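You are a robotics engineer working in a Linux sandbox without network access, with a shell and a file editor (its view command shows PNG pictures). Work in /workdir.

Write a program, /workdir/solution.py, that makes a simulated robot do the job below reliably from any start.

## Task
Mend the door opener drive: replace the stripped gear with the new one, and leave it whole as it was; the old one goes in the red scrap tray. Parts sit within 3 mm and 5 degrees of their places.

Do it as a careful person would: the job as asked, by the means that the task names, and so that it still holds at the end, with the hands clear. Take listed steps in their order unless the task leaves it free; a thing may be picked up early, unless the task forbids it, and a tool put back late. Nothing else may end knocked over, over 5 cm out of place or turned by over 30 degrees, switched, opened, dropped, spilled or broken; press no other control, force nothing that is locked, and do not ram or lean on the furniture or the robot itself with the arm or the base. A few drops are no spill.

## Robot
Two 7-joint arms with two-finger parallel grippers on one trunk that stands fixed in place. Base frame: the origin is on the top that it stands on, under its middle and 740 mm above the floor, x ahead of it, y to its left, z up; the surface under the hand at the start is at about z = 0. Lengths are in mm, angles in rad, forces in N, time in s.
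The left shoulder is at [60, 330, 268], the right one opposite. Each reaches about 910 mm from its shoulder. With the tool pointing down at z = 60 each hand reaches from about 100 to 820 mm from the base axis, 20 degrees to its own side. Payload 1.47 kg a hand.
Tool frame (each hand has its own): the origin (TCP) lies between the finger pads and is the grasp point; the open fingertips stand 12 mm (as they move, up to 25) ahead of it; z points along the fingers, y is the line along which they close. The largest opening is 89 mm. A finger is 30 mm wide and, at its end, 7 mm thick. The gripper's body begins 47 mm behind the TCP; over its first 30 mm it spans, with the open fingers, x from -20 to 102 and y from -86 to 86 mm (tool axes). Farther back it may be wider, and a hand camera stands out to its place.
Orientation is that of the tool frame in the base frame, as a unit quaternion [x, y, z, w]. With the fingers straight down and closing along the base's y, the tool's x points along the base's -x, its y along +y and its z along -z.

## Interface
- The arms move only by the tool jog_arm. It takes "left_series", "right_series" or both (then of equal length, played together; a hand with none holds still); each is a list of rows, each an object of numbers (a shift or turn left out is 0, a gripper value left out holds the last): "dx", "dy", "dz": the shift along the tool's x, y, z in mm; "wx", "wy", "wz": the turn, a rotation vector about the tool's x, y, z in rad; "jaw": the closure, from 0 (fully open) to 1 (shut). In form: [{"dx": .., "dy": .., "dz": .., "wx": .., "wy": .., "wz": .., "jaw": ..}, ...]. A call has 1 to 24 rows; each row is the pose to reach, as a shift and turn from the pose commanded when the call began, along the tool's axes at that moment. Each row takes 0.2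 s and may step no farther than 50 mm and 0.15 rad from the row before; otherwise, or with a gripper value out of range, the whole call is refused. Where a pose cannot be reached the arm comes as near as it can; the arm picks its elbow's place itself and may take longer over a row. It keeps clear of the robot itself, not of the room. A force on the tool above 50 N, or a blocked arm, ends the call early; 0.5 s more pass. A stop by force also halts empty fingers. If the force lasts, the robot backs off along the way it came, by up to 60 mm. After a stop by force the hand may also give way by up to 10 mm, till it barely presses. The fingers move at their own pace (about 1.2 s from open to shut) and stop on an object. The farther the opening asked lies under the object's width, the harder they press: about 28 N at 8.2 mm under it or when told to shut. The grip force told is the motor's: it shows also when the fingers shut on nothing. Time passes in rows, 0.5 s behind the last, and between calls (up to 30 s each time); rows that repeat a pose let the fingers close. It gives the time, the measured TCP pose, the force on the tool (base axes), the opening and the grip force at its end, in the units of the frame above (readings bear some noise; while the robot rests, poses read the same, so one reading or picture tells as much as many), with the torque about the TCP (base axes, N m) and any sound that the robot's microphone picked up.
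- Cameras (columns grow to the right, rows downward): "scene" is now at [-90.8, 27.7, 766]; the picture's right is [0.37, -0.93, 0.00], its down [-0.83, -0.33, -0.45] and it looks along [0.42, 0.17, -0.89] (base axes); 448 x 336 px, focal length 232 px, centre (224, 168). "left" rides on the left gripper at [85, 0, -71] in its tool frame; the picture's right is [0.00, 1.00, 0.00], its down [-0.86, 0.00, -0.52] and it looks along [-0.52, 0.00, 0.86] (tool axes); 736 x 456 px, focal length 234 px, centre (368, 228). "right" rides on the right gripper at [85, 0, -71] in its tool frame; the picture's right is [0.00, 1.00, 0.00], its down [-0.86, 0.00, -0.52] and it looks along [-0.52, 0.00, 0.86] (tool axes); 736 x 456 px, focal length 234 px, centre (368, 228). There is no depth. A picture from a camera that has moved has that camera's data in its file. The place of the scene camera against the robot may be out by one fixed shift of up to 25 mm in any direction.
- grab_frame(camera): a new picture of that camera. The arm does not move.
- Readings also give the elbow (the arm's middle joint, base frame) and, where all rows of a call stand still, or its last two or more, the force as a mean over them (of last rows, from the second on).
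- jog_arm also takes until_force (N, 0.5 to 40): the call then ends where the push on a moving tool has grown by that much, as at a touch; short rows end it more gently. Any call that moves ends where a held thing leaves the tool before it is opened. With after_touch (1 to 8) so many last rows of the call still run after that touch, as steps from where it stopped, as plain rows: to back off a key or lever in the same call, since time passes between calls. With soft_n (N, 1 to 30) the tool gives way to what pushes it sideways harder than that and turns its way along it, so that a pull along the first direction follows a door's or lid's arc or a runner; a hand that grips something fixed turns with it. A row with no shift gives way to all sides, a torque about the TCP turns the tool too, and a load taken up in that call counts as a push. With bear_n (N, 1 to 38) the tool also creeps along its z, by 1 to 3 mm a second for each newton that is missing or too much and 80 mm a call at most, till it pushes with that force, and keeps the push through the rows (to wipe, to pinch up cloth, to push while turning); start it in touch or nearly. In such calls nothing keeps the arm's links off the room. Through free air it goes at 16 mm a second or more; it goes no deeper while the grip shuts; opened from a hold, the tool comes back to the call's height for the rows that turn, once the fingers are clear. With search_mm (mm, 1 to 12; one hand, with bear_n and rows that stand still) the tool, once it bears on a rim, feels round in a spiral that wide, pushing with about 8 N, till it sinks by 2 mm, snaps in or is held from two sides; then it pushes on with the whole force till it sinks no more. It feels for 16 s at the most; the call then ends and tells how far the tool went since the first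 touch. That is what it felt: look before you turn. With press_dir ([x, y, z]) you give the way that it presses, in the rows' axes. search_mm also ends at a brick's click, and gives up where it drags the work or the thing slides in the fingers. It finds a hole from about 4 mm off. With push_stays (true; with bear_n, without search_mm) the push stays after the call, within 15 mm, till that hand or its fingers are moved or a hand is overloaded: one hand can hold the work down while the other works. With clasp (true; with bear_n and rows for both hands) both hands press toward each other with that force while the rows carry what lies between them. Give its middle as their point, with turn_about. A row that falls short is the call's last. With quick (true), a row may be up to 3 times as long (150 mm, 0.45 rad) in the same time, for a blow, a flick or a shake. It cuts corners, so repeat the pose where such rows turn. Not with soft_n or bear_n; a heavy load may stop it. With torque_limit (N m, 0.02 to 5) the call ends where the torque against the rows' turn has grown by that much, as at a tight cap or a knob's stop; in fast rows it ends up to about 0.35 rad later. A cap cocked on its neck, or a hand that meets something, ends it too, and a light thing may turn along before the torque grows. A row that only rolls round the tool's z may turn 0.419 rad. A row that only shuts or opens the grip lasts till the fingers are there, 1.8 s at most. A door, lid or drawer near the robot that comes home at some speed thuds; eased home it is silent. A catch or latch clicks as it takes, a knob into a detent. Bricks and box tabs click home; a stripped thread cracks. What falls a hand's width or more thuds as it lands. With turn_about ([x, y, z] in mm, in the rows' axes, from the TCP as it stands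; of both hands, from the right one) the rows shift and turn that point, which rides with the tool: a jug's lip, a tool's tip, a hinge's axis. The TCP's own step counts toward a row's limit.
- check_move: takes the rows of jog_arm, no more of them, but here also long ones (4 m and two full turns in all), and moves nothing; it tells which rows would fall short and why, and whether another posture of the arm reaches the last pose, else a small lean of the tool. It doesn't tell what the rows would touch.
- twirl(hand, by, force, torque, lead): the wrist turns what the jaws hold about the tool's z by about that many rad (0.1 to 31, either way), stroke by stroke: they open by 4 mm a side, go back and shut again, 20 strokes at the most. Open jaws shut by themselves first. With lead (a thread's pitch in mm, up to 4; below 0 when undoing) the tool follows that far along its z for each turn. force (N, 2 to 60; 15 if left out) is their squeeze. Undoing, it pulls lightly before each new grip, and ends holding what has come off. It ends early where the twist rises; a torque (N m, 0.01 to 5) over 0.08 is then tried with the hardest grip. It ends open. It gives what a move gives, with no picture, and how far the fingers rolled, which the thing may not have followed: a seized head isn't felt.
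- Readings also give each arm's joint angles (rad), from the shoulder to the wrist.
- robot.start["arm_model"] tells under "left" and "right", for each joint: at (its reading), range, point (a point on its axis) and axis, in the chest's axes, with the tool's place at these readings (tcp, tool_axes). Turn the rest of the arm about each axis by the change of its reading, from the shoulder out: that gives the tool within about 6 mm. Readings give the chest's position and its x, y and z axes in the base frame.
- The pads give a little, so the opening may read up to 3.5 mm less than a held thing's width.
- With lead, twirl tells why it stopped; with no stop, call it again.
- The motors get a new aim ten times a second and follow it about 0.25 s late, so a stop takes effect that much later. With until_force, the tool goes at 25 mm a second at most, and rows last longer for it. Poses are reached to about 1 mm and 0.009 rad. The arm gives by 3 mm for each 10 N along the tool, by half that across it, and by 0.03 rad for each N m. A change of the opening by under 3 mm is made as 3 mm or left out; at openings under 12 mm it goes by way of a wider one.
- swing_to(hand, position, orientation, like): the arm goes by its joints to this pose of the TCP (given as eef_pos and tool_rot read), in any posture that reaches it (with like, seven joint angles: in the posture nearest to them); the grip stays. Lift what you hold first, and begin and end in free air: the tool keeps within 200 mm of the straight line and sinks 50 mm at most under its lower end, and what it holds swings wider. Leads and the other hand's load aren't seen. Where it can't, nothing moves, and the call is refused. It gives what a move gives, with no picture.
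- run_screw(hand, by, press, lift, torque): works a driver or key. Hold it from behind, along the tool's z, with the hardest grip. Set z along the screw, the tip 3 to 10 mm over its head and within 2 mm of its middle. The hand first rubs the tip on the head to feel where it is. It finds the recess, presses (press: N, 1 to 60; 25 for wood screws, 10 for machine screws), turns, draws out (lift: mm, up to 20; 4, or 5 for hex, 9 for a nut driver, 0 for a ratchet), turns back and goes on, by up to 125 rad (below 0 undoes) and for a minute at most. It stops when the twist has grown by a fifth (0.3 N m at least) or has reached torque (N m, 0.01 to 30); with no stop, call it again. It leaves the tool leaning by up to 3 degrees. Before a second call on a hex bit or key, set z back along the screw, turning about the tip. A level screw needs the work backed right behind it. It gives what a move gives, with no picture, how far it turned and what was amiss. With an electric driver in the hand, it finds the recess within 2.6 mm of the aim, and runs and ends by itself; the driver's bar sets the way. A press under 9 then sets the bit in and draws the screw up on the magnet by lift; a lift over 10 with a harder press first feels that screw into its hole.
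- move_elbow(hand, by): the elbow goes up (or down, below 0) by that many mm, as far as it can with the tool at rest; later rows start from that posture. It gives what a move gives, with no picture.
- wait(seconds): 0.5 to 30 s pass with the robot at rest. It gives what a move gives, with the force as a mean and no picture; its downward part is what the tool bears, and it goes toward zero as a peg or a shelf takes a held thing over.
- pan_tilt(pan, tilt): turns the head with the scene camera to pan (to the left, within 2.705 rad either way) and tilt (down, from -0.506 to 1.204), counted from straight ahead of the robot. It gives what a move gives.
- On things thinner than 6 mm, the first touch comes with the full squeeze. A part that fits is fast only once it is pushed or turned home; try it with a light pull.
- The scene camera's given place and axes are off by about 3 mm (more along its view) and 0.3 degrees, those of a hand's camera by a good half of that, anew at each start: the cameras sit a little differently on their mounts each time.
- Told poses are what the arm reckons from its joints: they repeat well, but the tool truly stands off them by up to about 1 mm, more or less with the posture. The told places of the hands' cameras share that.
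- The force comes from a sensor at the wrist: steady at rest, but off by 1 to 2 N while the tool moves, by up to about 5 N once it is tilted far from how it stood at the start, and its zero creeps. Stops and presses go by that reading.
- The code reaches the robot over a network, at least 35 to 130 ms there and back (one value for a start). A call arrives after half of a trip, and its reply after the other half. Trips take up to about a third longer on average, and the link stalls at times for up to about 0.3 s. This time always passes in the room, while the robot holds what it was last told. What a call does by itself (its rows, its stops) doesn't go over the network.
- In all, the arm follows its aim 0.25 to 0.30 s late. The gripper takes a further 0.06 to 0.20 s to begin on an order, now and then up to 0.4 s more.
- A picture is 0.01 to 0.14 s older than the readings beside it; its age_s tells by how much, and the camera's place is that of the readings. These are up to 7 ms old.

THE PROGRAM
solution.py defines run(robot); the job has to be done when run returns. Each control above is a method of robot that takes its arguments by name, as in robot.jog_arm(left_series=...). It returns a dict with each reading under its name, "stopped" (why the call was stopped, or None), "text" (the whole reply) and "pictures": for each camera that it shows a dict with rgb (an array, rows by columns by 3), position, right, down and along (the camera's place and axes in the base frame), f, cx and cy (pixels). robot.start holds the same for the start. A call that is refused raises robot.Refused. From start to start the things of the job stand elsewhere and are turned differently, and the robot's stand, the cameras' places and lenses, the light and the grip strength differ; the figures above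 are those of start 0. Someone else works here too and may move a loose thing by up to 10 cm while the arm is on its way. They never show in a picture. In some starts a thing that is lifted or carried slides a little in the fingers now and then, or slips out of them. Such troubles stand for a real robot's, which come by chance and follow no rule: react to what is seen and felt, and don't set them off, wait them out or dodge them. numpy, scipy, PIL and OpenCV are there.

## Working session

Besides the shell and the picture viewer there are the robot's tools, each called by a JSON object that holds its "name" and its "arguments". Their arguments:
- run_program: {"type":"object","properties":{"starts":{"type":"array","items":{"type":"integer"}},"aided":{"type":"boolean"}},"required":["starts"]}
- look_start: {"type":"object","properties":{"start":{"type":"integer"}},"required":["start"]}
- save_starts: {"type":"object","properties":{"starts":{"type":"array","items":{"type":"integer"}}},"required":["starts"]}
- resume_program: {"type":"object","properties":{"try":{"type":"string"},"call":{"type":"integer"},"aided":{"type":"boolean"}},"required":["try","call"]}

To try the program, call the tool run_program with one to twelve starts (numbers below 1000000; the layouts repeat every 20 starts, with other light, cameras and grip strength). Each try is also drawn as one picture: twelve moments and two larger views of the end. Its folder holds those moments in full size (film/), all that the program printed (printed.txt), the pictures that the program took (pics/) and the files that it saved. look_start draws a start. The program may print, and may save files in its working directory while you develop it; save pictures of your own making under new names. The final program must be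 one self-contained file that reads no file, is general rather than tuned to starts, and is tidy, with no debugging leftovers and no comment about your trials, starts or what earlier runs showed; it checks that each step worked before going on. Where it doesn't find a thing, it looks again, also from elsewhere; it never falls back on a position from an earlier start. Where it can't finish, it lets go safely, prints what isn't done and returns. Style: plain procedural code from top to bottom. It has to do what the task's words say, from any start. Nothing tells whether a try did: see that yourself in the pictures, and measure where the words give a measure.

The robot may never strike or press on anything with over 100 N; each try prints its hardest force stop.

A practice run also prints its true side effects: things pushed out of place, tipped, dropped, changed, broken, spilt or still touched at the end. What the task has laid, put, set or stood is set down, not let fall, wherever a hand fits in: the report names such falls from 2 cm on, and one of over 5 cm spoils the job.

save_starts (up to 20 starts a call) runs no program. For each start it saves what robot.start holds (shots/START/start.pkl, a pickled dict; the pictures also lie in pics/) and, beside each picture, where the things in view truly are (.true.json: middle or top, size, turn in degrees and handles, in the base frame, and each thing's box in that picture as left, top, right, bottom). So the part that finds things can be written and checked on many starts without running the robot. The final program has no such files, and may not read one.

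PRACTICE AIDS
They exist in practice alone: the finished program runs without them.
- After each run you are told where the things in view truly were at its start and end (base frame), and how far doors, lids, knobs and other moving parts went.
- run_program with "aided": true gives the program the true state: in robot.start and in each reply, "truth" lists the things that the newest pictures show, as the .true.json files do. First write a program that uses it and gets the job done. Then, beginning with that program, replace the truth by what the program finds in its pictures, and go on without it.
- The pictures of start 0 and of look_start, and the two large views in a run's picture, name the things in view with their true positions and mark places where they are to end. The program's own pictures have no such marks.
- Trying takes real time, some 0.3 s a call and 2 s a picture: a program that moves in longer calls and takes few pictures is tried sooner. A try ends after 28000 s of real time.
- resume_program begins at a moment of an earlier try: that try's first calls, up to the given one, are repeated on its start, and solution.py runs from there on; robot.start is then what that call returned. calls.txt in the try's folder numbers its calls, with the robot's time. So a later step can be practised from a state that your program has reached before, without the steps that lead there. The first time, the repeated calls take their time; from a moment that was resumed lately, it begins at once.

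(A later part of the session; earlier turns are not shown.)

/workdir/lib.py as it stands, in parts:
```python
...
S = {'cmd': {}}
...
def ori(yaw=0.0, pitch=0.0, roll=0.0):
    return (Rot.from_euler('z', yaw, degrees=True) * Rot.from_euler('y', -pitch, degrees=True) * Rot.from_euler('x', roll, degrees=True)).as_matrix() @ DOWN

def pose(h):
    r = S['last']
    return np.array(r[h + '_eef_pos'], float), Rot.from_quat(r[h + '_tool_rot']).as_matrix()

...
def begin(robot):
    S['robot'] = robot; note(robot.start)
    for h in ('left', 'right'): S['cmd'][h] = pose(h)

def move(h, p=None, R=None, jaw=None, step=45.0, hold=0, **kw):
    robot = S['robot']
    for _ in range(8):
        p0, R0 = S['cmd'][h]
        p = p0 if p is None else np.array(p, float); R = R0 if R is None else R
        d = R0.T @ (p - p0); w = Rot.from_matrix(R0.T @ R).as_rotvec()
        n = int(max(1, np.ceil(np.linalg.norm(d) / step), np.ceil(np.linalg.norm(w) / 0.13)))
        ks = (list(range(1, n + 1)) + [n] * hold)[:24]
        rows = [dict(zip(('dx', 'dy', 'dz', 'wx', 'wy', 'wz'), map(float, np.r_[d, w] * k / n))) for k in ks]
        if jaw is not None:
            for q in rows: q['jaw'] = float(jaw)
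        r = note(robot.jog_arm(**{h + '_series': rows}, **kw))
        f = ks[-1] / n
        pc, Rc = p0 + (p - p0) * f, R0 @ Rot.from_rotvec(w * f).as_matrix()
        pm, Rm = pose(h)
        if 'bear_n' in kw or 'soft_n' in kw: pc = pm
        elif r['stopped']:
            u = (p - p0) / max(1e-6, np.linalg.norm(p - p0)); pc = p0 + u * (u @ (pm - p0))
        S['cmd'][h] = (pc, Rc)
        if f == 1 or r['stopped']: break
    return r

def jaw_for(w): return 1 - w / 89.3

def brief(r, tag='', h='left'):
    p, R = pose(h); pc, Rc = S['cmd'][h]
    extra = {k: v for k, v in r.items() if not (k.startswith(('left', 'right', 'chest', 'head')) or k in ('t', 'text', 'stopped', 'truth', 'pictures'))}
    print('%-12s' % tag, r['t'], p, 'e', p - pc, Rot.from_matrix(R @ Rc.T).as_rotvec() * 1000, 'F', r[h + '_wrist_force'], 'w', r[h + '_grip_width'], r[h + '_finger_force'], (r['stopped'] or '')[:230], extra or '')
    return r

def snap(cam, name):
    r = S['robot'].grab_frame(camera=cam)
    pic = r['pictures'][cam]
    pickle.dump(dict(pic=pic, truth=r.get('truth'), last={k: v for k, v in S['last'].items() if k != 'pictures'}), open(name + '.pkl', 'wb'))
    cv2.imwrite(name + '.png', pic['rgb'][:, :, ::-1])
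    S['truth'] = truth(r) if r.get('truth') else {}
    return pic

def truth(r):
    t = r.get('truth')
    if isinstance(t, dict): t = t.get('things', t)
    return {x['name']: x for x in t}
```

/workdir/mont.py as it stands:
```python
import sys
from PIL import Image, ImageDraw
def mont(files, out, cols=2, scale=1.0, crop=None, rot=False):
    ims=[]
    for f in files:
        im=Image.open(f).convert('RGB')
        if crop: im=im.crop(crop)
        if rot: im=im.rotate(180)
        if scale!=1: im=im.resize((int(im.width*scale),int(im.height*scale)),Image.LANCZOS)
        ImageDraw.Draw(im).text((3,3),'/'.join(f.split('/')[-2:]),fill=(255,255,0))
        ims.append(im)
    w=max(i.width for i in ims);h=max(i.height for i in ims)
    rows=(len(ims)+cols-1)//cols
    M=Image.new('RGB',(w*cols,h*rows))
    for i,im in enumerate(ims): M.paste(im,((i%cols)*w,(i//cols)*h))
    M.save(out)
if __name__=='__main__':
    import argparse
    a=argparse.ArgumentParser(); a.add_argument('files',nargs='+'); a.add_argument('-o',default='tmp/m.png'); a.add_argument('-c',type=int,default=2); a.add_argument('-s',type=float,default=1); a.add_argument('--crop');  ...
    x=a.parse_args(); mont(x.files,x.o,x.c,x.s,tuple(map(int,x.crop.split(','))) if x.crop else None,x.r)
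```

```bash
cd /workdir; cat runs/004_start0/printed.txt | cut -c1-210
```

```text
             3.2 [379.5 249.6 200. ] e [-0.5 -0.4  0. ] [5.66 2.83 2.83] F [0.8, 0.0, 0.2] w 88.8 0.0  
===== red shaft cap
hover        4.3 [379.2 250.3 159.9] e [-0.8  0.3 -0.1] [-1.41  1.41  2.83] F [0.2, 0.2, -0.1] w 34.5 0.1  
{'name': 'red shaft cap', 'centre': [380.0, 250.0, 97.0], 'size': [21.0, 21.0, 15.0], 'yaw': -90.0, 'tilt': 0, 'foot_top_z': [89.0, 104.0]}
down         5.6 [379.4 249.5 116.7] e [-0.6 -0.5  0.2] [-1.41  4.24  2.83] F [0.3, 0.3, 0.5] w 34.5 0.1  
shut         7.0 [380.4 249.6 116.9] e [ 0.4 -0.4  0.4] [-2.83 -0.    2.83] F [2.9, 0.3, 0.2] w 20.8 27.5  
pull         8.0 [380.4 249.6 116.9] e [ 0.4 -0.4 -1.6] [-4.24  1.41 -0.  ] F [3.3, -2.2, -2.7] w 20.8 27.9  
pull         9.0 [380.4 249.6 116.9] e [ 0.4 -0.4 -3.6] [-4.24  1.41 -0.  ] F [5.8, -2.7, -7.8] w 20.8 28.0  
pull         10.0 [380.3 249.7 116.9] e [ 0.3 -0.3 -5.6] [-2.83 -0.   -0.  ] F [8.6, -3.1, -12.9] w 20.8 28.2  
pull         10.9 [379.6 250.1 124.6] e [-0.4  0.1  0.1] [-1.41  4.24 -0.  ] F [0.5, -0.1, 0.2] w 20.8 27.4  {'heard': 'pop'}
pull         11.9 [379.7 250.5 126.7] e [-0.3  0.5  0.2] [-1.41  4.24  2.83] F [0.3, 0.3, -0.2] w 20.8 27.7  
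pull         12.9 [379.8 250.3 128.6] e [-0.2  0.3  0.1] [-1.41  4.24  2.83] F [0.3, -0.3, 0.2] w 20.8 27.5  
pull         13.8 [379.6 250.3 130.6] e [-0.4  0.3  0.1] [-1.41  4.24  2.83] F [0.6, -0.2, 0.0] w 20.8 27.3  
lift         14.8 [379.7 250.1 139.9] e [-0.3  0.1  0.4] [-1.41  4.24 -0.  ] F [0.4, 0.0, 0.0] w 20.8 28.1  
{'name': 'red shaft cap', 'centre': [379.0, 250.0, 120.0], 'size': [21.0, 21.0, 15.0], 'yaw': -90.0, 'tilt': 0, 'foot_top_z': [112.0, 127.0]}
up           15.6 [379.7 250.1 170.3] e [-0.3  0.1  0.3] [-1.41  1.41 -0.  ] F [0.4, 0.4, 0.0] w 20.8 27.6  
over         18.0 [270.8  60.7 170. ] e [0.8 0.7 0. ] [-1.41  4.24  2.83] F [0.2, 0.1, 0.1] w 20.8 27.9  
near         19.4 [271.4  64.3  50.5] e [1.4 4.3 0. ] [12.73 12.73  2.83] F [0.5, 1.4, 3.1] w 20.8 28.1 stopped in row 3 (left hand): the force on the tool passed its limit at 145 N (the readings are from after
{'name': 'red shaft cap', 'centre': [271.0, 65.0, 30.0], 'size': [21.0, 21.0, 15.0], 'yaw': -90.0, 'tilt': 1, 'foot_top_z': [22.0, 38.0]}
touch        20.4 [271.4  64.2  50.5] e [1.4 4.2 0. ] [12.73 12.73  2.83] F [-0.2, 0.2, 1.2] w 20.8 27.9 stopped in row 2 (left hand): the force on the tool changed by as much as was asked; the commanded pose n
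open         22.2 [270.5  63.7  50.3] e [ 0.5  3.7 -0.2] [12.73 12.73  2.83] F [0.7, 0.4, 0.0] w 35.2 0.1  {'stops so far': '1, the hardest at 145 N'}
up           23.2 [270.7  63.2  79.8] e [ 0.7  3.2 -0.2] [9.9  9.9  2.83] F [0.3, 0.0, -0.2] w 35.2 0.0  {'stops so far': '1, the hardest at 145 N'}
{'name': 'red shaft cap', 'centre': [278.0, 74.0, 8.0], 'size': [21.0, 21.0, 15.0], 'yaw': -90.0, 'tilt': 0, 'foot_top_z': [0.0, 15.0]}
up           24.2 [271.3  62.2 170.2] e [1.3 2.2 0.2] [ 8.49  8.49 -0.  ] F [0.3, -0.1, 0.3] w 35.2 0.1  {'stops so far': '1, the hardest at 145 N'}
===== blue limit pinion
hover        26.2 [381.4 252.4 160.8] e [1.4 2.4 0.8] [9.9  9.9  2.83] F [0.2, 0.1, 0.4] w 43.9 0.0  {'stops so far': '1, the hardest at 145 N'}
{'name': 'blue limit pinion', 'centre': [380.0, 250.0, 82.0], 'size': [30.0, 30.0, 14.0], 'yaw': -90.0, 'tilt': 0, 'foot_top_z': [75.0, 89.0]}
down         27.6 [380.2 252.5 103.1] e [0.2 2.5 1.1] [9.9  9.9  2.83] F [0.7, 0.3, 0.4] w 43.9 0.1  {'stops so far': '1, the hardest at 145 N'}
shut         29.0 [381.  253.  103.2] e [1.  3.  1.2] [9.9  9.9  2.83] F [0.5, 0.2, 0.7] w 29.6 27.9  {'stops so far': '1, the hardest at 145 N'}
pull         30.1 [380.7 253.1 104.9] e [0.7 3.1 0.9] [9.9  9.9  2.83] F [0.5, 0.1, 0.1] w 29.6 27.6  {'stops so far': '1, the hardest at 145 N'}
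pull         31.0 [380.5 252.9 106.8] e [0.5 2.9 0.8] [9.9  9.9  2.83] F [0.4, -0.2, -0.4] w 29.6 27.6  {'stops so far': '1, the hardest at 145 N'}
pull         32.0 [380.3 252.9 108.9] e [0.3 2.9 0.9] [9.9  9.9  2.83] F [0.6, -0.1, 0.0] w 29.6 27.6  {'stops so far': '1, the hardest at 145 N'}
pull         33.0 [380.7 253.3 111.3] e [0.7 3.3 1.3] [9.9  9.9  2.83] F [0.6, -0.3, 0.0] w 29.6 27.1  {'stops so far': '1, the hardest at 145 N'}
pull         33.9 [380.7 253.  113.2] e [0.7 3.  1.2] [9.9  9.9  2.83] F [0.2, 0.1, 0.0] w 29.6 27.9  {'stops so far': '1, the hardest at 145 N'}
pull         34.9 [380.6 253.1 115.2] e [0.6 3.1 1.2] [9.9  9.9  2.83] F [0.3, 0.1, -0.1] w 29.6 28.2  {'stops so far': '1, the hardest at 145 N'}
pull         35.9 [380.5 253.1 117.3] e [0.5 3.1 1.3] [9.9  9.9  2.83] F [0.5, -0.1, -0.1] w 29.6 27.2  {'stops so far': '1, the hardest at 145 N'}
lift         37.4 [381.2 252.5 140.1] e [1.2 2.5 1.1] [9.9  9.9  2.83] F [0.4, 0.2, -0.2] w 29.6 27.6  {'stops so far': '1, the hardest at 145 N'}
{'name': 'blue limit pinion', 'centre': [381.0, 250.0, 119.0], 'size': [30.0, 30.0, 14.0], 'yaw': -90.0, 'tilt': 0, 'foot_top_z': [112.0, 126.0]}
up           38.3 [380.8 252.  170.8] e [0.8 2.  0.8] [9.9  9.9  2.83] F [0.3, 0.2, 0.1] w 29.6 27.9  {'stops so far': '1, the hardest at 145 N'}
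over         39.8 [271.6 132.3 170.4] e [1.6 2.3 0.4] [ 9.9  12.73 -0.  ] F [0.5, 0.3, 0.2] w 29.6 27.6  {'stops so far': '1, the hardest at 145 N'}
near         41.0 [270.4 133.6  40. ] e [0.4 3.6 1. ] [ 9.9  12.73  2.83] F [0.3, 0.1, -0.2] w 29.6 27.7  {'stops so far': '1, the hardest at 145 N'}
{'name': 'blue limit pinion', 'centre': [269.0, 131.0, 18.0], 'size': [30.0, 30.0, 14.0], 'yaw': -90.0, 'tilt': 0, 'foot_top_z': [11.0, 25.0]}
touch        43.6 [270.6 133.4  28.1] e [0.6 3.4 0. ] [9.9  9.9  2.83] F [0.8, -0.1, 1.2] w 29.6 27.5 stopped in row 10 (left hand): the force on the tool changed by as much as was asked; the commanded pose now
open         44.8 [270.5 133.4  28.1] e [0.5 3.4 0. ] [ 9.9  12.73  2.83] F [0.5, 0.0, 0.3] w 43.6 0.0  {'stops so far': '1, the hardest at 145 N'}
up           46.2 [270.4 132.9  80.6] e [0.4 2.9 0.6] [9.9  9.9  2.83] F [0.4, 0.2, -0.1] w 43.6 0.1  {'stops so far': '1, the hardest at 145 N'}
{'name': 'blue limit pinion', 'centre': [270.0, 131.0, 7.0], 'size': [30.0, 30.0, 14.0], 'yaw': -90.0, 'tilt': 0, 'foot_top_z': [0.0, 14.0]}
up           47.2 [271.  132.  170.5] e [1.  2.  0.5] [8.49 8.49 2.83] F [0.8, -0.2, 0.4] w 43.6 0.2  {'stops so far': '1, the hardest at 145 N'}
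===== bearing bridge
hover        49.0 [381.4 252.3 160.1] e [1.4 2.3 0.1] [ 9.89 12.72  1.41] F [0.3, 0.3, 0.2] w 43.6 0.0  {'stops so far': '1, the hardest at 145 N'}
{'name': 'bearing bridge', 'centre': [380.0, 250.0, 75.0], 'size': [136.0, 30.0, 20.0], 'yaw': -90.0, 'tilt': 0, 'foot_top_z': [65.0, 85.0]}
down         50.6 [380.  253.3  92. ] e [0.  3.3 0.5] [ 9.89 12.72  1.41] F [0.1, 0.1, 0.5] w 43.6 0.1  {'stops so far': '1, the hardest at 145 N'}
shut         51.8 [380.5 252.6  92. ] e [0.5 2.6 0.5] [ 9.89 12.72  1.41] F [0.5, 0.2, 0.3] w 30.0 28.1  {'stops so far': '1, the hardest at 145 N'}
pull         52.9 [380.5 252.6  92. ] e [ 0.5  2.6 -1.5] [ 9.89 12.72  1.41] F [3.0, -0.1, -5.2] w 30.0 28.0  {'stops so far': '1, the hardest at 145 N'}
pull         53.8 [380.5 252.6  92. ] e [ 0.5  2.6 -3.5] [ 9.89 12.72  1.41] F [5.7, -0.6, -10.7] w 30.0 28.0  {'stops so far': '1, the hardest at 145 N'}
pull         54.8 [380.5 252.6  92. ] e [ 0.5  2.6 -5.5] [9.89 9.89 1.41] F [8.6, -0.9, -16.3] w 30.0 27.7  {'stops so far': '1, the hardest at 145 N'}
pull         55.8 [380.8 253.   99.5] e [0.8 3.  0. ] [ 9.89 12.72  1.41] F [0.1, 0.1, 0.1] w 30.0 27.7  {'heard': 'pop', 'stops so far': '1, the hardest at 145 N'}
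pull         56.7 [381.2 252.7 101.9] e [1.2 2.7 0.4] [9.89 9.89 1.41] F [0.1, 0.3, -0.8] w 30.0 27.5  {'stops so far': '1, the hardest at 145 N'}
pull         57.7 [380.4 252.8 103.9] e [0.4 2.8 0.4] [ 9.89 12.72  1.41] F [0.3, 0.3, -0.9] w 30.0 27.7  {'stops so far': '1, the hardest at 145 N'}
pull         58.7 [380.4 253.  105.8] e [0.4 3.  0.3] [ 9.89 12.72  1.41] F [0.6, 0.1, -0.7] w 30.0 27.6  {'stops so far': '1, the hardest at 145 N'}
lift         60.6 [381.4 252.  138.6] e [1.4 2.  0.1] [12.72 12.72  1.41] F [0.6, -0.3, -0.6] w 30.0 28.6  {'stops so far': '1, the hardest at 145 N'}
{'name': 'bearing bridge', 'centre': [381.0, 250.0, 121.0], 'size': [136.0, 30.0, 20.0], 'yaw': -90.0, 'tilt': 0, 'foot_top_z': [111.0, 131.0]}
up           61.5 [381.1 252.1 170.4] e [1.1 2.1 0.4] [ 9.9  9.9 -0. ] F [0.8, -0.2, -0.8] w 30.0 28.0  {'stops so far': '1, the hardest at 145 N'}
over         64.0 [441.  501.4 172.4] e [1.  1.4 2.4] [12.72 12.72  1.41] F [0.3, 0.0, -0.5] w 30.0 28.3  {'stops so far': '1, the hardest at 145 N'}
near         66.0 [439.5 504.2  41.5] e [-0.5  4.2  3. ] [12.72 12.72  1.41] F [0.5, 0.0, -0.1] w 30.0 27.8  {'stops so far': '1, the hardest at 145 N'}
{'name': 'bearing bridge', 'centre': [439.0, 501.0, 25.0], 'size': [136.0, 30.0, 20.0], 'yaw': -90.0, 'tilt': 0, 'foot_top_z': [15.0, 35.0]}
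touch        69.1 [439.6 504.6  27.5] e [-0.4  4.6  0. ] [12.72 12.72  1.41] F [0.4, 0.2, 0.3] w 30.0 27.8 stopped in row 12 (left hand): the force on the tool changed by as much as was asked; the commanded pos
open         70.2 [439.6 504.5  27.4] e [-0.4  4.5 -0.1] [12.72 12.72  1.41] F [0.4, 0.1, 0.1] w 43.6 0.0  {'stops so far': '1, the hardest at 145 N'}
up           71.7 [439.8 503.5  79.8] e [-0.2  3.5 -0.2] [12.72  9.89  1.41] F [0.4, -0.1, 0.0] w 43.6 0.0  {'stops so far': '1, the hardest at 145 N'}
{'name': 'bearing bridge', 'centre': [439.0, 502.0, 10.0], 'size': [136.0, 30.0, 20.0], 'yaw': -90.0, 'tilt': 0, 'foot_top_z': [0.0, 20.0]}
up           72.7 [440.3 502.7 169.6] e [ 0.3  2.7 -0.4] [14.14 11.32  2.83] F [0.4, -0.1, -0.1] w 43.6 0.1  {'stops so far': '1, the hardest at 145 N'}
===== bronze thrust collar
hover        74.9 [380.8 252.5 157.1] e [ 0.8  2.5 -2.9] [14.14 11.32  2.83] F [0.4, -0.1, 0.2] w 37.6 0.0  {'stops so far': '1, the hardest at 145 N'}
{'name': 'bronze thrust collar', 'centre': [380.0, 250.0, 58.0], 'size': [23.0, 23.0, 12.0], 'yaw': -90.0, 'tilt': 0, 'foot_top_z': [52.0, 64.0]}
down         76.7 [379.6 253.5  75.8] e [-0.4  3.5 -3.2] [14.14 11.32  2.83] F [0.3, 0.3, 0.0] w 37.6 0.2  {'stops so far': '1, the hardest at 145 N'}
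shut         78.2 [380.5 253.4  77.2] e [ 0.5  3.4 -1.8] [14.14 11.32  2.83] F [-0.1, 0.3, 2.7] w 22.8 27.9  {'stops so far': '1, the hardest at 145 N'}
pull         79.2 [380.2 253.2  78.1] e [ 0.2  3.2 -2.9] [14.14 11.32  2.83] F [0.2, -0.1, -0.4] w 22.8 27.5  {'stops so far': '1, the hardest at 145 N'}
pull         80.2 [380.6 253.2  80.1] e [ 0.6  3.2 -2.9] [11.32 11.32  2.83] F [0.2, -0.1, -0.4] w 22.8 28.2  {'stops so far': '1, the hardest at 145 N'}
pull         81.1 [380.4 253.3  82.2] e [ 0.4  3.3 -2.8] [14.14 11.32  2.83] F [0.4, 0.2, -0.1] w 22.8 28.2  {'stops so far': '1, the hardest at 145 N'}
pull         82.1 [380.4 253.2  84. ] e [ 0.4  3.2 -3. ] [14.14 11.32  2.83] F [0.6, 0.1, -0.7] w 22.8 27.2  {'stops so far': '1, the hardest at 145 N'}
pull         83.1 [380.3 253.4  86.1] e [ 0.3  3.4 -2.9] [14.14 11.32  2.83] F [0.4, -0.5, -0.3] w 22.8 27.7  {'stops so far': '1, the hardest at 145 N'}
pull         84.0 [380.2 253.3  88.4] e [ 0.2  3.3 -2.6] [14.14 11.32  2.83] F [0.1, -0.3, -0.3] w 22.8 27.5  {'stops so far': '1, the hardest at 145 N'}
pull         85.0 [380.8 253.4  90.3] e [ 0.8  3.4 -2.7] [12.73 12.73  2.83] F [0.1, -0.4, -0.1] w 22.8 27.6  {'stops so far': '1, the hardest at 145 N'}
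lift         87.6 [380.9 253.  136.5] e [ 0.9  3.  -2.5] [12.73  9.9   2.83] F [0.2, 0.1, -0.4] w 22.8 28.2  {'stops so far': '1, the hardest at 145 N'}
{'name': 'bronze thrust collar', 'centre': [380.0, 250.0, 117.0], 'size': [23.0, 23.0, 12.0], 'yaw': -90.0, 'tilt': 0, 'foot_top_z': [111.0, 123.0]}
up           88.4 [381.4 252.9 167.1] e [ 1.4  2.9 -2.9] [12.73  9.9   2.83] F [0.6, 0.0, -0.4] w 22.8 28.3  {'stops so far': '1, the hardest at 145 N'}
over         90.2 [201.3 102.2 167.7] e [ 1.3  2.2 -2.3] [14.14 11.32  2.83] F [0.4, 0.3, 0.0] w 22.8 28.0  {'stops so far': '1, the hardest at 145 N'}
near         91.3 [199.2 103.8  36.5] e [-0.8  3.8 -2.5] [14.14 11.32 -0.  ] F [0.4, 0.0, -0.5] w 22.8 27.8  {'stops so far': '1, the hardest at 145 N'}
{'name': 'bronze thrust collar', 'centre': [199.0, 101.0, 17.0], 'size': [23.0, 23.0, 12.0], 'yaw': -90.0, 'tilt': 0, 'foot_top_z': [11.0, 23.0]}
touch        93.9 [199.9 103.6  25.6] e [-0.1  3.6  0. ] [12.73  9.9   2.83] F [0.5, 0.4, 0.2] w 22.8 28.1 stopped in row 10 (left hand): the force on the tool changed by as much as was asked; the commanded pos
open         95.0 [199.8 103.5  25.5] e [-0.2  3.5 -0.1] [12.73  9.9   2.83] F [0.5, 0.1, 0.1] w 38.0 0.2  {'stops so far': '1, the hardest at 145 N'}
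up           96.4 [200.9 103.2  80.3] e [0.9 3.2 0.3] [12.73  9.9   2.83] F [0.3, 0.0, 0.0] w 38.0 0.0  {'stops so far': '1, the hardest at 145 N'}
{'name': 'bronze thrust collar', 'centre': [199.0, 100.0, 6.0], 'size': [23.0, 23.0, 12.0], 'yaw': -90.0, 'tilt': 0, 'foot_top_z': [0.0, 12.0]}
up           98.2 [202.1 101.6 169.2] e [ 2.1  1.6 -0.8] [12.73 12.73  2.83] F [0.3, 0.3, 0.0] w 38.0 0.1  {'stops so far': '1, the hardest at 145 N'}
===== stripped gear
hover        100.4 [381.4 252.2 158.7] e [ 1.4  2.2 -1.3] [12.73  9.9  -0.  ] F [0.2, 0.1, -0.1] w 40.8 0.0  {'stops so far': '1, the hardest at 145 N'}
{'name': 'stripped gear', 'centre': [380.0, 250.0, 37.0], 'size': [71.0, 71.0, 30.0], 'yaw': -90.0, 'tilt': 0, 'foot_top_z': [22.0, 52.0]}
down         102.6 [380.2 252.4  65.1] e [ 0.2  2.4 -0.4] [14.14 11.32 -0.  ] F [0.5, 0.4, 0.1] w 40.8 0.0  {'stops so far': '1, the hardest at 145 N'}
shut         104.0 [380.2 252.4  65.1] e [ 0.2  2.4 -0.4] [14.14  8.49 -0.  ] F [0.3, 0.4, 0.2] w 26.0 28.2  {'stops so far': '1, the hardest at 145 N'}
pull         105.0 [380.7 252.8  66.7] e [ 0.7  2.8 -0.8] [14.14 11.32 -0.  ] F [0.4, 0.3, -0.4] w 26.0 27.5  {'stops so far': '1, the hardest at 145 N'}
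pull         106.0 [380.7 252.9  68.8] e [ 0.7  2.9 -0.7] [14.14  8.49 -0.  ] F [0.1, -0.3, -0.6] w 26.0 27.9  {'stops so far': '1, the hardest at 145 N'}
pull         107.0 [380.4 252.9  70.8] e [ 0.4  2.9 -0.7] [14.14  8.49 -0.  ] F [0.5, -0.2, -0.9] w 26.0 28.0  {'stops so far': '1, the hardest at 145 N'}
pull         107.9 [380.3 252.9  72.8] e [ 0.3  2.9 -0.7] [14.14  8.49 -0.  ] F [0.4, 0.1, -0.7] w 26.0 27.5  {'stops so far': '1, the hardest at 145 N'}
pull         108.9 [380.1 252.7  74.8] e [ 0.1  2.7 -0.7] [14.14  8.49 -0.  ] F [0.3, 0.2, -0.5] w 26.0 28.4  {'stops so far': '1, the hardest at 145 N'}
pull         109.9 [380.1 252.8  76.4] e [ 0.1  2.8 -1.1] [14.14  8.49 -0.  ] F [0.0, -0.1, -0.5] w 26.0 27.9  {'stops so far': '1, the hardest at 145 N'}
pull         110.8 [380.2 252.5  79.2] e [ 0.2  2.5 -0.3] [14.14  8.49 -0.  ] F [0.3, -0.1, -0.8] w 26.0 27.4  {'stops so far': '1, the hardest at 145 N'}
lift         114.6 [381.3 251.8 155.1] e [ 1.3  1.8 -0.4] [11.32  8.49 -0.  ] F [0.5, -0.2, -0.7] w 26.0 28.0  {'stops so far': '1, the hardest at 145 N'}
{'name': 'stripped gear', 'centre': [381.0, 249.0, 127.0], 'size': [71.0, 71.0, 30.0], 'yaw': -90.0, 'tilt': 0, 'foot_top_z': [112.0, 142.0]}
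up           115.4 [381.3 251.8 169.1] e [ 1.3  1.8 -0.9] [11.32  8.49 -0.  ] F [0.6, -0.3, -0.4] w 26.0 27.8  {'stops so far': '1, the hardest at 145 N'}
over         118.2 [263.3 -32.3 167.6] e [ 2.3  2.7 -2.4] [12.73  9.9  -0.  ] F [0.6, 0.0, -0.4] w 26.0 27.9  {'stops so far': '1, the hardest at 145 N'}
near         119.4 [261.8 -31.5  53.8] e [ 0.8  3.5 -1.7] [11.32  8.49 -2.83] F [0.2, 0.1, -0.4] w 26.0 28.1  {'stops so far': '1, the hardest at 145 N'}
{'name': 'stripped gear', 'centre': [262.0, -34.0, 25.0], 'size': [71.0, 71.0, 30.0], 'yaw': -90.0, 'tilt': 0, 'foot_top_z': [10.0, 40.0]}
touch        121.4 [262.1 -30.9  47. ] e [1.1 4.1 0. ] [14.14 11.32 -0.  ] F [0.6, 0.3, 0.3] w 26.0 27.7 stopped in row 7 (left hand): the force on the tool changed by as much as was asked; the commanded pose n
open         122.5 [262.1 -30.9  46.9] e [ 1.1  4.1 -0.1] [14.14 11.32 -0.  ] F [0.6, 0.3, 0.1] w 40.0 0.1  {'stops so far': '1, the hardest at 145 N'}
up           123.7 [262.  -31.   80.3] e [1.  4.  0.3] [11.32  8.49 -0.  ] F [0.1, 0.1, 0.1] w 40.0 0.1  {'stops so far': '1, the hardest at 145 N'}
{'name': 'stripped gear', 'centre': [262.0, -33.0, 19.0], 'size': [71.0, 71.0, 30.0], 'yaw': -90.0, 'tilt': 0, 'foot_top_z': [4.0, 34.0]}
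up           124.9 [262.8 -32.8 170. ] e [1.8 2.2 0. ] [11.32  8.49 -0.  ] F [0.5, 0.2, -0.4] w 40.0 0.0  {'stops so far': '1, the hardest at 145 N'}
hover        127.3 [381.8 252.9 162.5] e [1.8 2.9 2.5] [14.14 14.14  2.83] F [0.4, -0.1, 0.1] w 88.8 0.0  {'stops so far': '1, the hardest at 145 N'}
hover        128.1 [381.7 253.5 132.4] e [1.7 3.5 2.4] [12.73 15.56  2.83] F [0.2, 0.0, 0.1] w 88.8 0.2  {'stops so far': '1, the hardest at 145 N'}
hover        129.9 [380.9 312.2 132.8] e [0.9 2.2 2.8] [14.14 14.14  2.83] F [0.7, 0.4, 0.0] w 88.8 0.1  {'stops so far': '1, the hardest at 145 N'}
hover        132.1 [381.5 169.1 130.8] e [1.5 4.1 0.8] [14.14 14.14  2.83] F [0.4, 0.0, -0.1] w 88.8 0.0  {'stops so far': '1, the hardest at 145 N'}
hover        134.1 [381.3 251.9 162.7] e [1.3 1.9 2.7] [14.14 14.14 -0.  ] F [0.2, -0.1, -0.1] w 88.8 0.2  {'stops so far': '1, the hardest at 145 N'}
```

```bash
cd /workdir; R=runs/004_start0; python3 mont.py $R/p0_{a,b,d,f}.png $R/p1_{a,b,d,f}.png $R/p2_{a,b,d,f}.png $R/p3_{a,b,d,f}.png $R/p4_{a,b,d,f}.png -o tmp/m.png -r -c 4 --crop 268,110,468,360 -s 1.7
```

```text
(no output)
```

View /workdir/tmp/m.png

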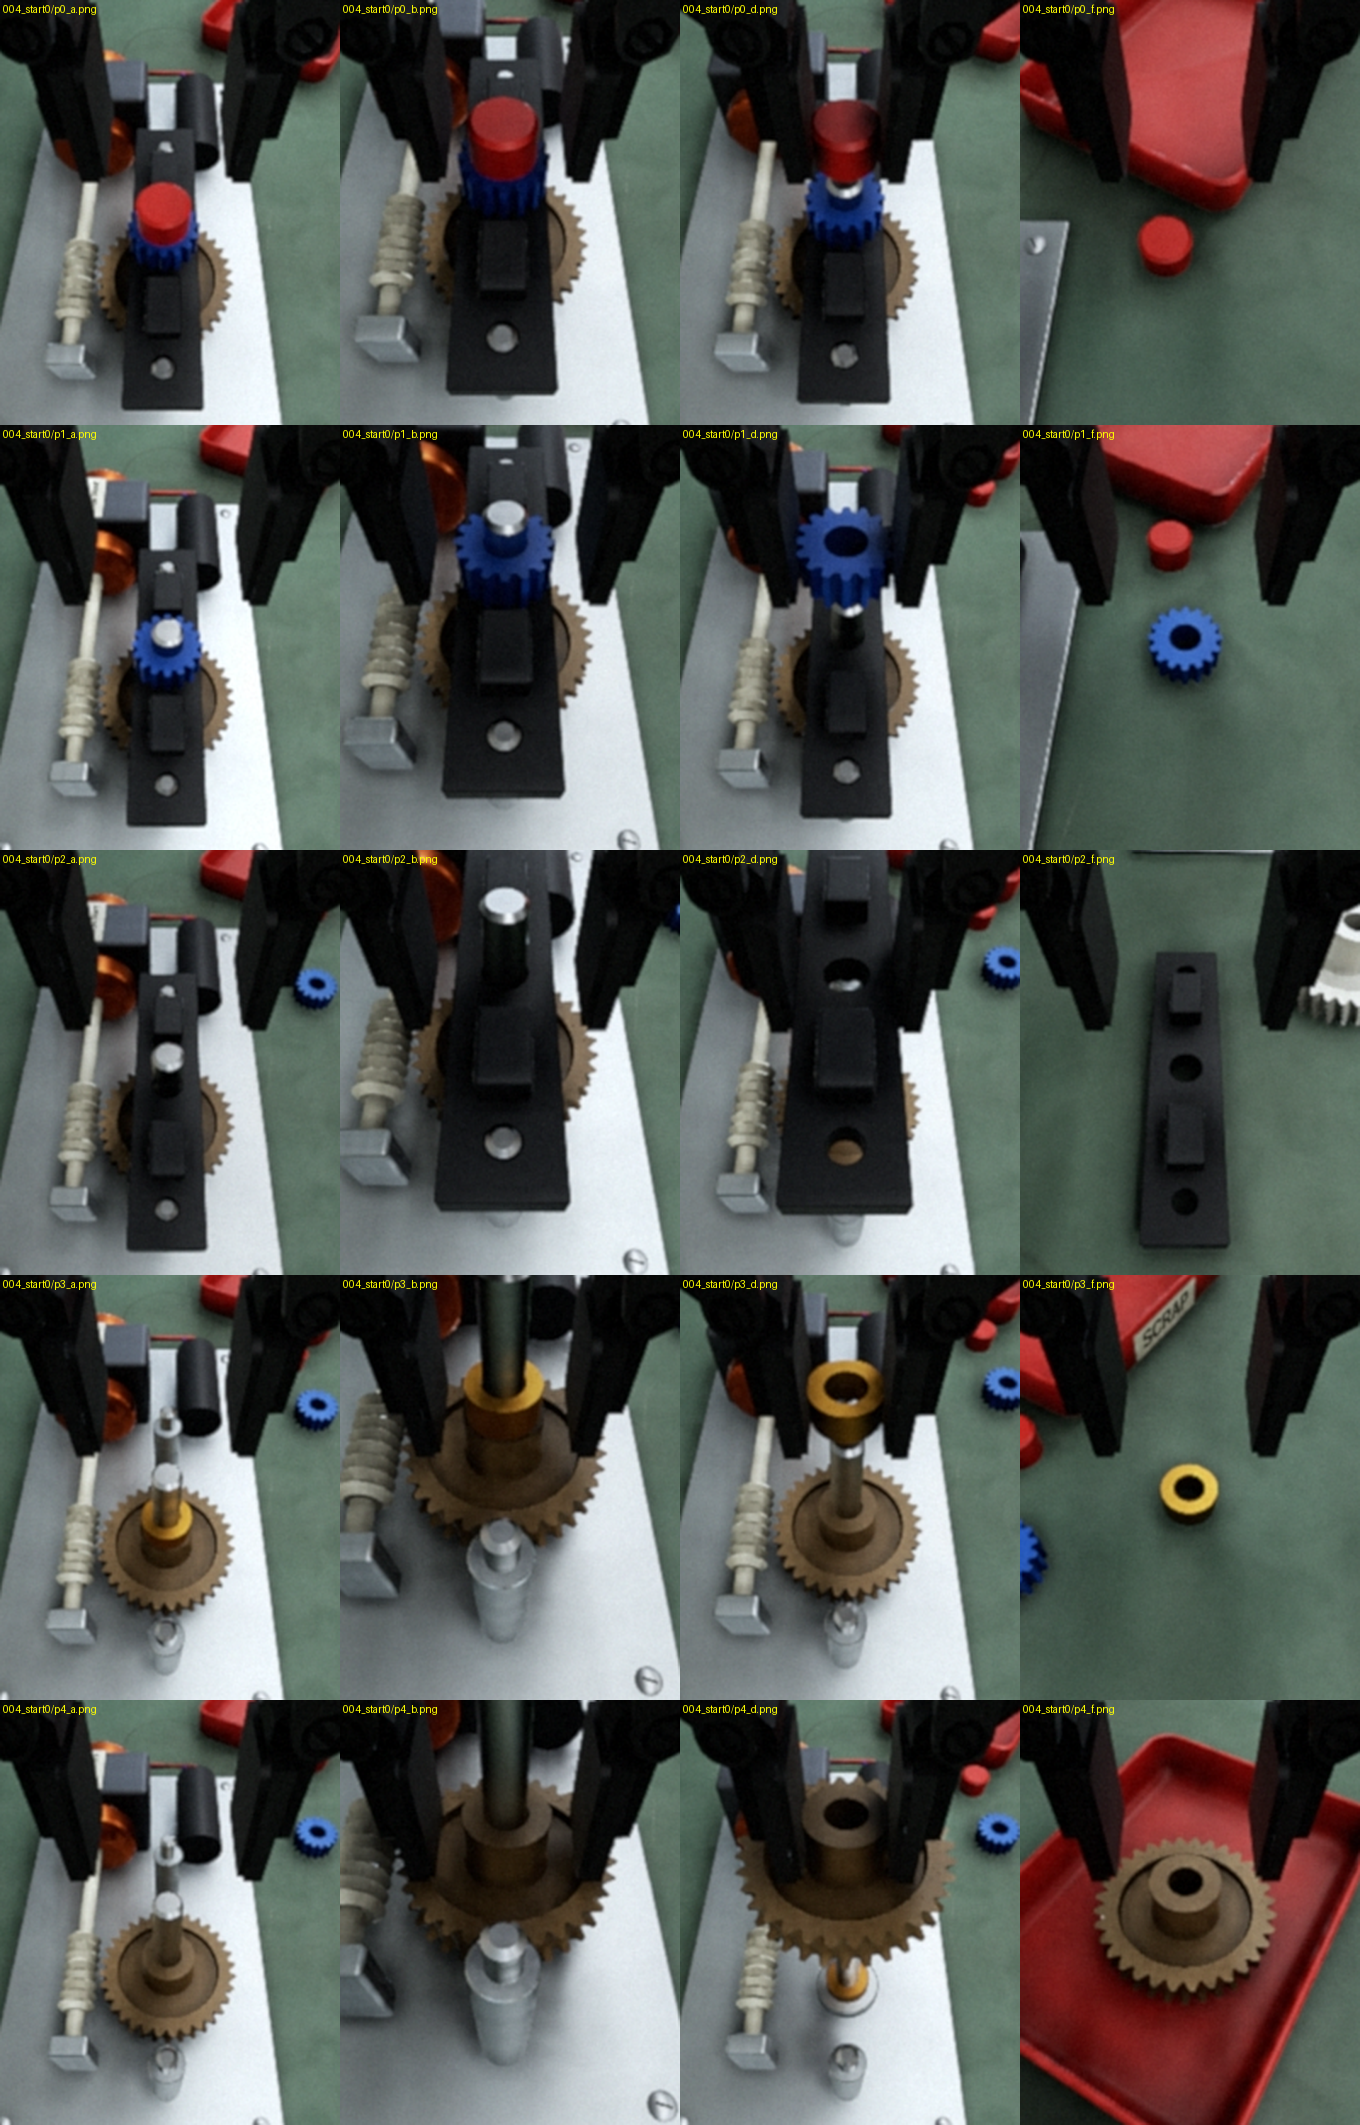

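```bash
cd /workdir; python3 - <<'EOF'
s=open('lib.py').read()
s=s.replace("""        if 'bear_n' in kw or 'soft_n' in kw: pc = pm
""","""        if r['stopped'] and 'as was asked' not in r['stopped']: pc, Rc = pm, Rm
        elif 'bear_n' in kw or 'soft_n' in kw: pc = pm
""")
s=s.replace("""    print('%-12s' % tag, r['t'], p, 'e', p - pc, Rot.from_matrix(R @ Rc.T).as_rotvec() * 1000, 'F', r[h + '_wrist_force'], 'w', r[h + '_grip_width'], r[h + '_finger_force'], (r['stopped'] or '')[:230], extra or '')""",
"""    extra = {k: v for k, v in extra.items() if not k.startswith('stop')}
    st = r['stopped'] or ''
    print(tag, p, 'e', p - pc, 'F', r[h + '_wrist_force'], 'w', r[h + '_grip_width'], 'TOUCH' if 'as was asked' in st else st[:300], extra or '')""")
open('lib.py','w').write(s)
EOF
cat > e4.py <<'EOF'
def run(robot):
    begin(robot)
    T = truth(robot.start)
    c = np.array(T['red shaft cap']['centre']); c[2] = 0
    h = 'left'; R = ori(-90)
    Z = lambda z: np.array([0, 0, z])
    move(h, c + Z(200), R)
    parts = [('red shaft cap', 89, 91.5, 21, [280, 130]), ('blue limit pinion', 75, 77, 30, [210, 120]), ('bearing bridge', 65, 66.5, 30, [440, 520]), ('bronze thrust collar', 52, 54, 24, [300, 520]), ('stripped gear', 22, 40.5, 26, [261, -35])]
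    for i, (name, foot, tip, w, park) in enumerate(parts):
        print('=====', name)
        move(h, c + Z(160), R, jaw=jaw_for(w + 14), hold=2)
        move(h, c + Z(tip + 25), step=15)
        move(h, jaw=1)
        top = tip + 25 + 108 - foot
        brief(move(h, c + Z(top), step=3), 'lift')
        for off in [(0, 1), (0, 1.5), (0, 2), (0, 3), (1.5, 0), (2.5, 0), (0, -2)]:
            o = np.array([off[0], off[1], 0])
            move(h, c + o + Z(top))
            r = brief(move(h, c + o + Z(top - 17), step=1.5, until_force=5), 'try %s' % (off,))
            move(h, c + o + Z(top), step=5)
        snap(h, 'p%d_d' % i); print(S['truth'].get(name))
        q = np.array(park + [0.0])
        move(h, c + Z(170))
        move(h, q + Z(170))
        move(h, q + Z(tip + 25 - foot + 30))
        brief(move(h, q + Z(tip + 25 - foot - 5), step=2.5, until_force=3), 'touch')
        move(h, jaw=jaw_for(w + 14))
        move(h, q + Z(170))
    parts[4] = ('new gear', 22, 40.5, 26, T['new gear']['centre'][:2])
    for i, (name, foot, tip, w, park) in list(enumerate(parts))[::-1]:
        print('=====', name)
        q = np.array(list(park) + [0.0])
        move(h, q + Z(170), jaw=jaw_for(w + 20))
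        move(h, q + Z(tip + 25 - foot + 35))
        snap(h, 'q%d_a' % i); print(S['truth'].get(name))
        move(h, q + Z(tip + 25 - foot), step=5)
        brief(move(h, jaw=1), 'grip')
        move(h, q + Z(170), step=25)
        move(h, c + Z(170))
        top = tip + 25 + 108 - foot
        move(h, c + Z(top), step=15)
        snap(h, 'q%d_b' % i); print(S['truth'].get(name))
        brief(move(h, c + Z(tip + 25 - 3), step=4, until_force=5), 'insert')
        if i in (0, 2):
            for k in range(8):
                brief(move(h, S['cmd'][h][0] - Z(1.5)), 'press')
                if S['last']['left_wrist_force'][2] > 30: break
            move(h, pose(h)[0])
        snap(h, 'q%d_c' % i); print(S['truth'].get(name))
        move(h, jaw=jaw_for(w + 14))
        move(h, c + Z(170), step=15)
    snap(h, 'end')
EOF
cat lib.py e4.py > solution.py
```

```text
(no output)
```

{"name": "run_program", "arguments": {"starts": [0], "aided": true}}

```text
start 0: the program ran to its end; ended at 360 s after 246 calls; force stops 0; side effects: none; picture: runs/005_start0/film.png
truly, at the start (base frame, mm): new gear middle [361.0, 436.0, 15.0], turned 72.0 degrees; blue limit pinion middle [380.0, 250.0, 82.0], turned -90.0 degrees; bearing bridge middle [380.0, 250.0, 75.0], turned -90.0 degrees; red shaft cap middle [380.0, 250.0, 97.0], turned -90.0 degrees; stripped gear middle [380.0, 250.0, 37.0], turned -90.0 degrees; scrap tray top [261.0, -35.0, 4.0], turned -121.0 degrees; red scrap tray middle [261.0, -35.0, 13.0], turned -121.0 degrees; leaflet middle [641.0, 255.0, 133.0], turned -93.0 degrees
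truly, at the end (base frame, mm): new gear middle [354.0, 452.0, 15.0], turned 75.0 degrees; bronze thrust collar middle [381.0, 250.0, 28.0], turned -89.0 degrees; blue limit pinion middle [380.0, 250.0, 41.0], turned -68.0 degrees; bearing bridge middle [435.0, 475.0, 10.0], turned -90.0 degrees; red shaft cap middle [271.0, 186.0, 8.0], turned -91.0 degrees; stripped gear middle [261.0, -34.0, 19.0], turned -95.0 degrees; scrap tray top [261.0, -35.0, 4.0], turned -121.0 degrees; leaflet middle [641.0, 255.0, 133.0], turned -93.0 degrees; red scrap tray middle [261.0, -35.0, 13.0], turned -121.0 degrees
.0, -0.1, 0.7] w 0.0 TOUCH 
press [379.7 250.1 123.5] e [-0.3  0.1  1.5] F [-0.4, 0.1, 2.6] w 0.0  
press [379.7 250.1 123.5] e [-0.3  0.1  3. ] F [-3.2, 0.6, 7.5] w 0.0  
press [379.7 250.1 123.5] e [-0.3  0.1  4.5] F [-4.6, 0.9, 10.1] w 0.0  
press [379.7 250.1 123.5] e [-0.3  0.1  6. ] F [-7.2, 1.5, 15.0] w 0.0  
press [379.7 250.1 123.5] e [-0.3  0.1  7.5] F [-8.5, 1.7, 17.3] w 0.0  
press [379.8 250.1 123.5] e [-0.2  0.1  9. ] F [-11.0, 2.3, 22.2] w 0.0  
press [379.8 250.1 123.5] e [-0.2  0.1 10.5] F [-12.3, 2.6, 24.8] w 0.0  
press [379.8 250.1 123.5] e [-0.2  0.1 12. ] F [-14.7, 3.2, 29.5] w 0.0  
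{'name': 'bearing bridge', 'centre': [435.0, 475.0, 10.0], 'size': [136.0, 30.0, 20.0], 'yaw': -90.0, 'tilt': 0, 'foot_top_z': [0.0, 20.0]}
===== blue limit pinion
{'name': 'blue limit pinion', 'centre': [210.0, 119.0, 7.0], 'size': [30.0, 30.0, 14.0], 'yaw': -90.0, 'tilt': 0, 'foot_top_z': [0.0, 14.0]}
grip [208.8 120.3  26.9] e [-1.2  0.3 -0.1] F [0.2, -0.2, 0.2] w 29.6  
{'name': 'blue limit pinion', 'centre': [379.0, 249.0, 116.0], 'size': [30.0, 30.0, 14.0], 'yaw': -77.0, 'tilt': 0, 'foot_top_z': [109.0, 123.0]}
insert [380.3 250.3 123.8] e [0.3 0.3 0. ] F [0.0, 0.7, 0.6] w 28.9 TOUCH 
{'name': 'blue limit pinion', 'centre': [380.0, 249.0, 105.0], 'size': [30.0, 30.0, 14.0], 'yaw': -77.0, 'tilt': 0, 'foot_top_z': [98.0, 112.0]}
===== red shaft cap
{'name': 'red shaft cap', 'centre': [273.0, 170.0, 8.0], 'size': [21.0, 21.0, 15.0], 'yaw': -91.0, 'tilt': 0, 'foot_top_z': [0.0, 15.0]}
grip [279.1 130.3  27.8] e [-0.9  0.3  0.3] F [0.1, 0.2, 0.1] w 0.0  
{'name': 'red shaft cap', 'centre': [271.0, 186.0, 8.0], 'size': [21.0, 21.0, 15.0], 'yaw': -91.0, 'tilt': 0, 'foot_top_z': [0.0, 15.0]}
insert [380.3 250.9 123.6] e [0.3 0.9 0. ] F [-0.6, -0.2, 0.6] w 0.0 TOUCH 
press [380.4 250.9 123.6] e [0.4 0.9 1.5] F [-1.2, 0.1, 2.7] w 0.0  
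press [380.4 250.9 123.6] e [0.4 0.9 3. ] F [-3.8, 0.5, 7.5] w 0.0  
press [380.4 250.8 123.6] e [0.4 0.8 4.5] F [-5.2, 0.7, 10.1] w 0.0  
press [380.4 250.8 123.6] e [0.4 0.8 6. ] F [-7.7, 1.2, 14.9] w 0.0  
press [380.5 250.8 123.6] e [0.5 0.8 7.5] F [-9.1, 1.6, 17.4] w 0.0  
press [380.5 250.8 123.6] e [0.5 0.8 9. ] F [-11.7, 2.1, 22.4] w 0.0  
press [380.5 250.8 123.6] e [ 0.5  0.8 10.5] F [-12.9, 2.4, 24.9] w 0.0  
press [380.5 250.8 123.6] e [ 0.5  0.8 12. ] F [-15.4, 3.0, 29.8] w 0.0  
{'name': 'red shaft cap', 'centre': [271.0, 186.0, 8.0], 'size': [21.0, 21.0, 15.0], 'yaw': -91.0, 'tilt': 0, 'foot_top_z': [0.0, 15.0]}
```

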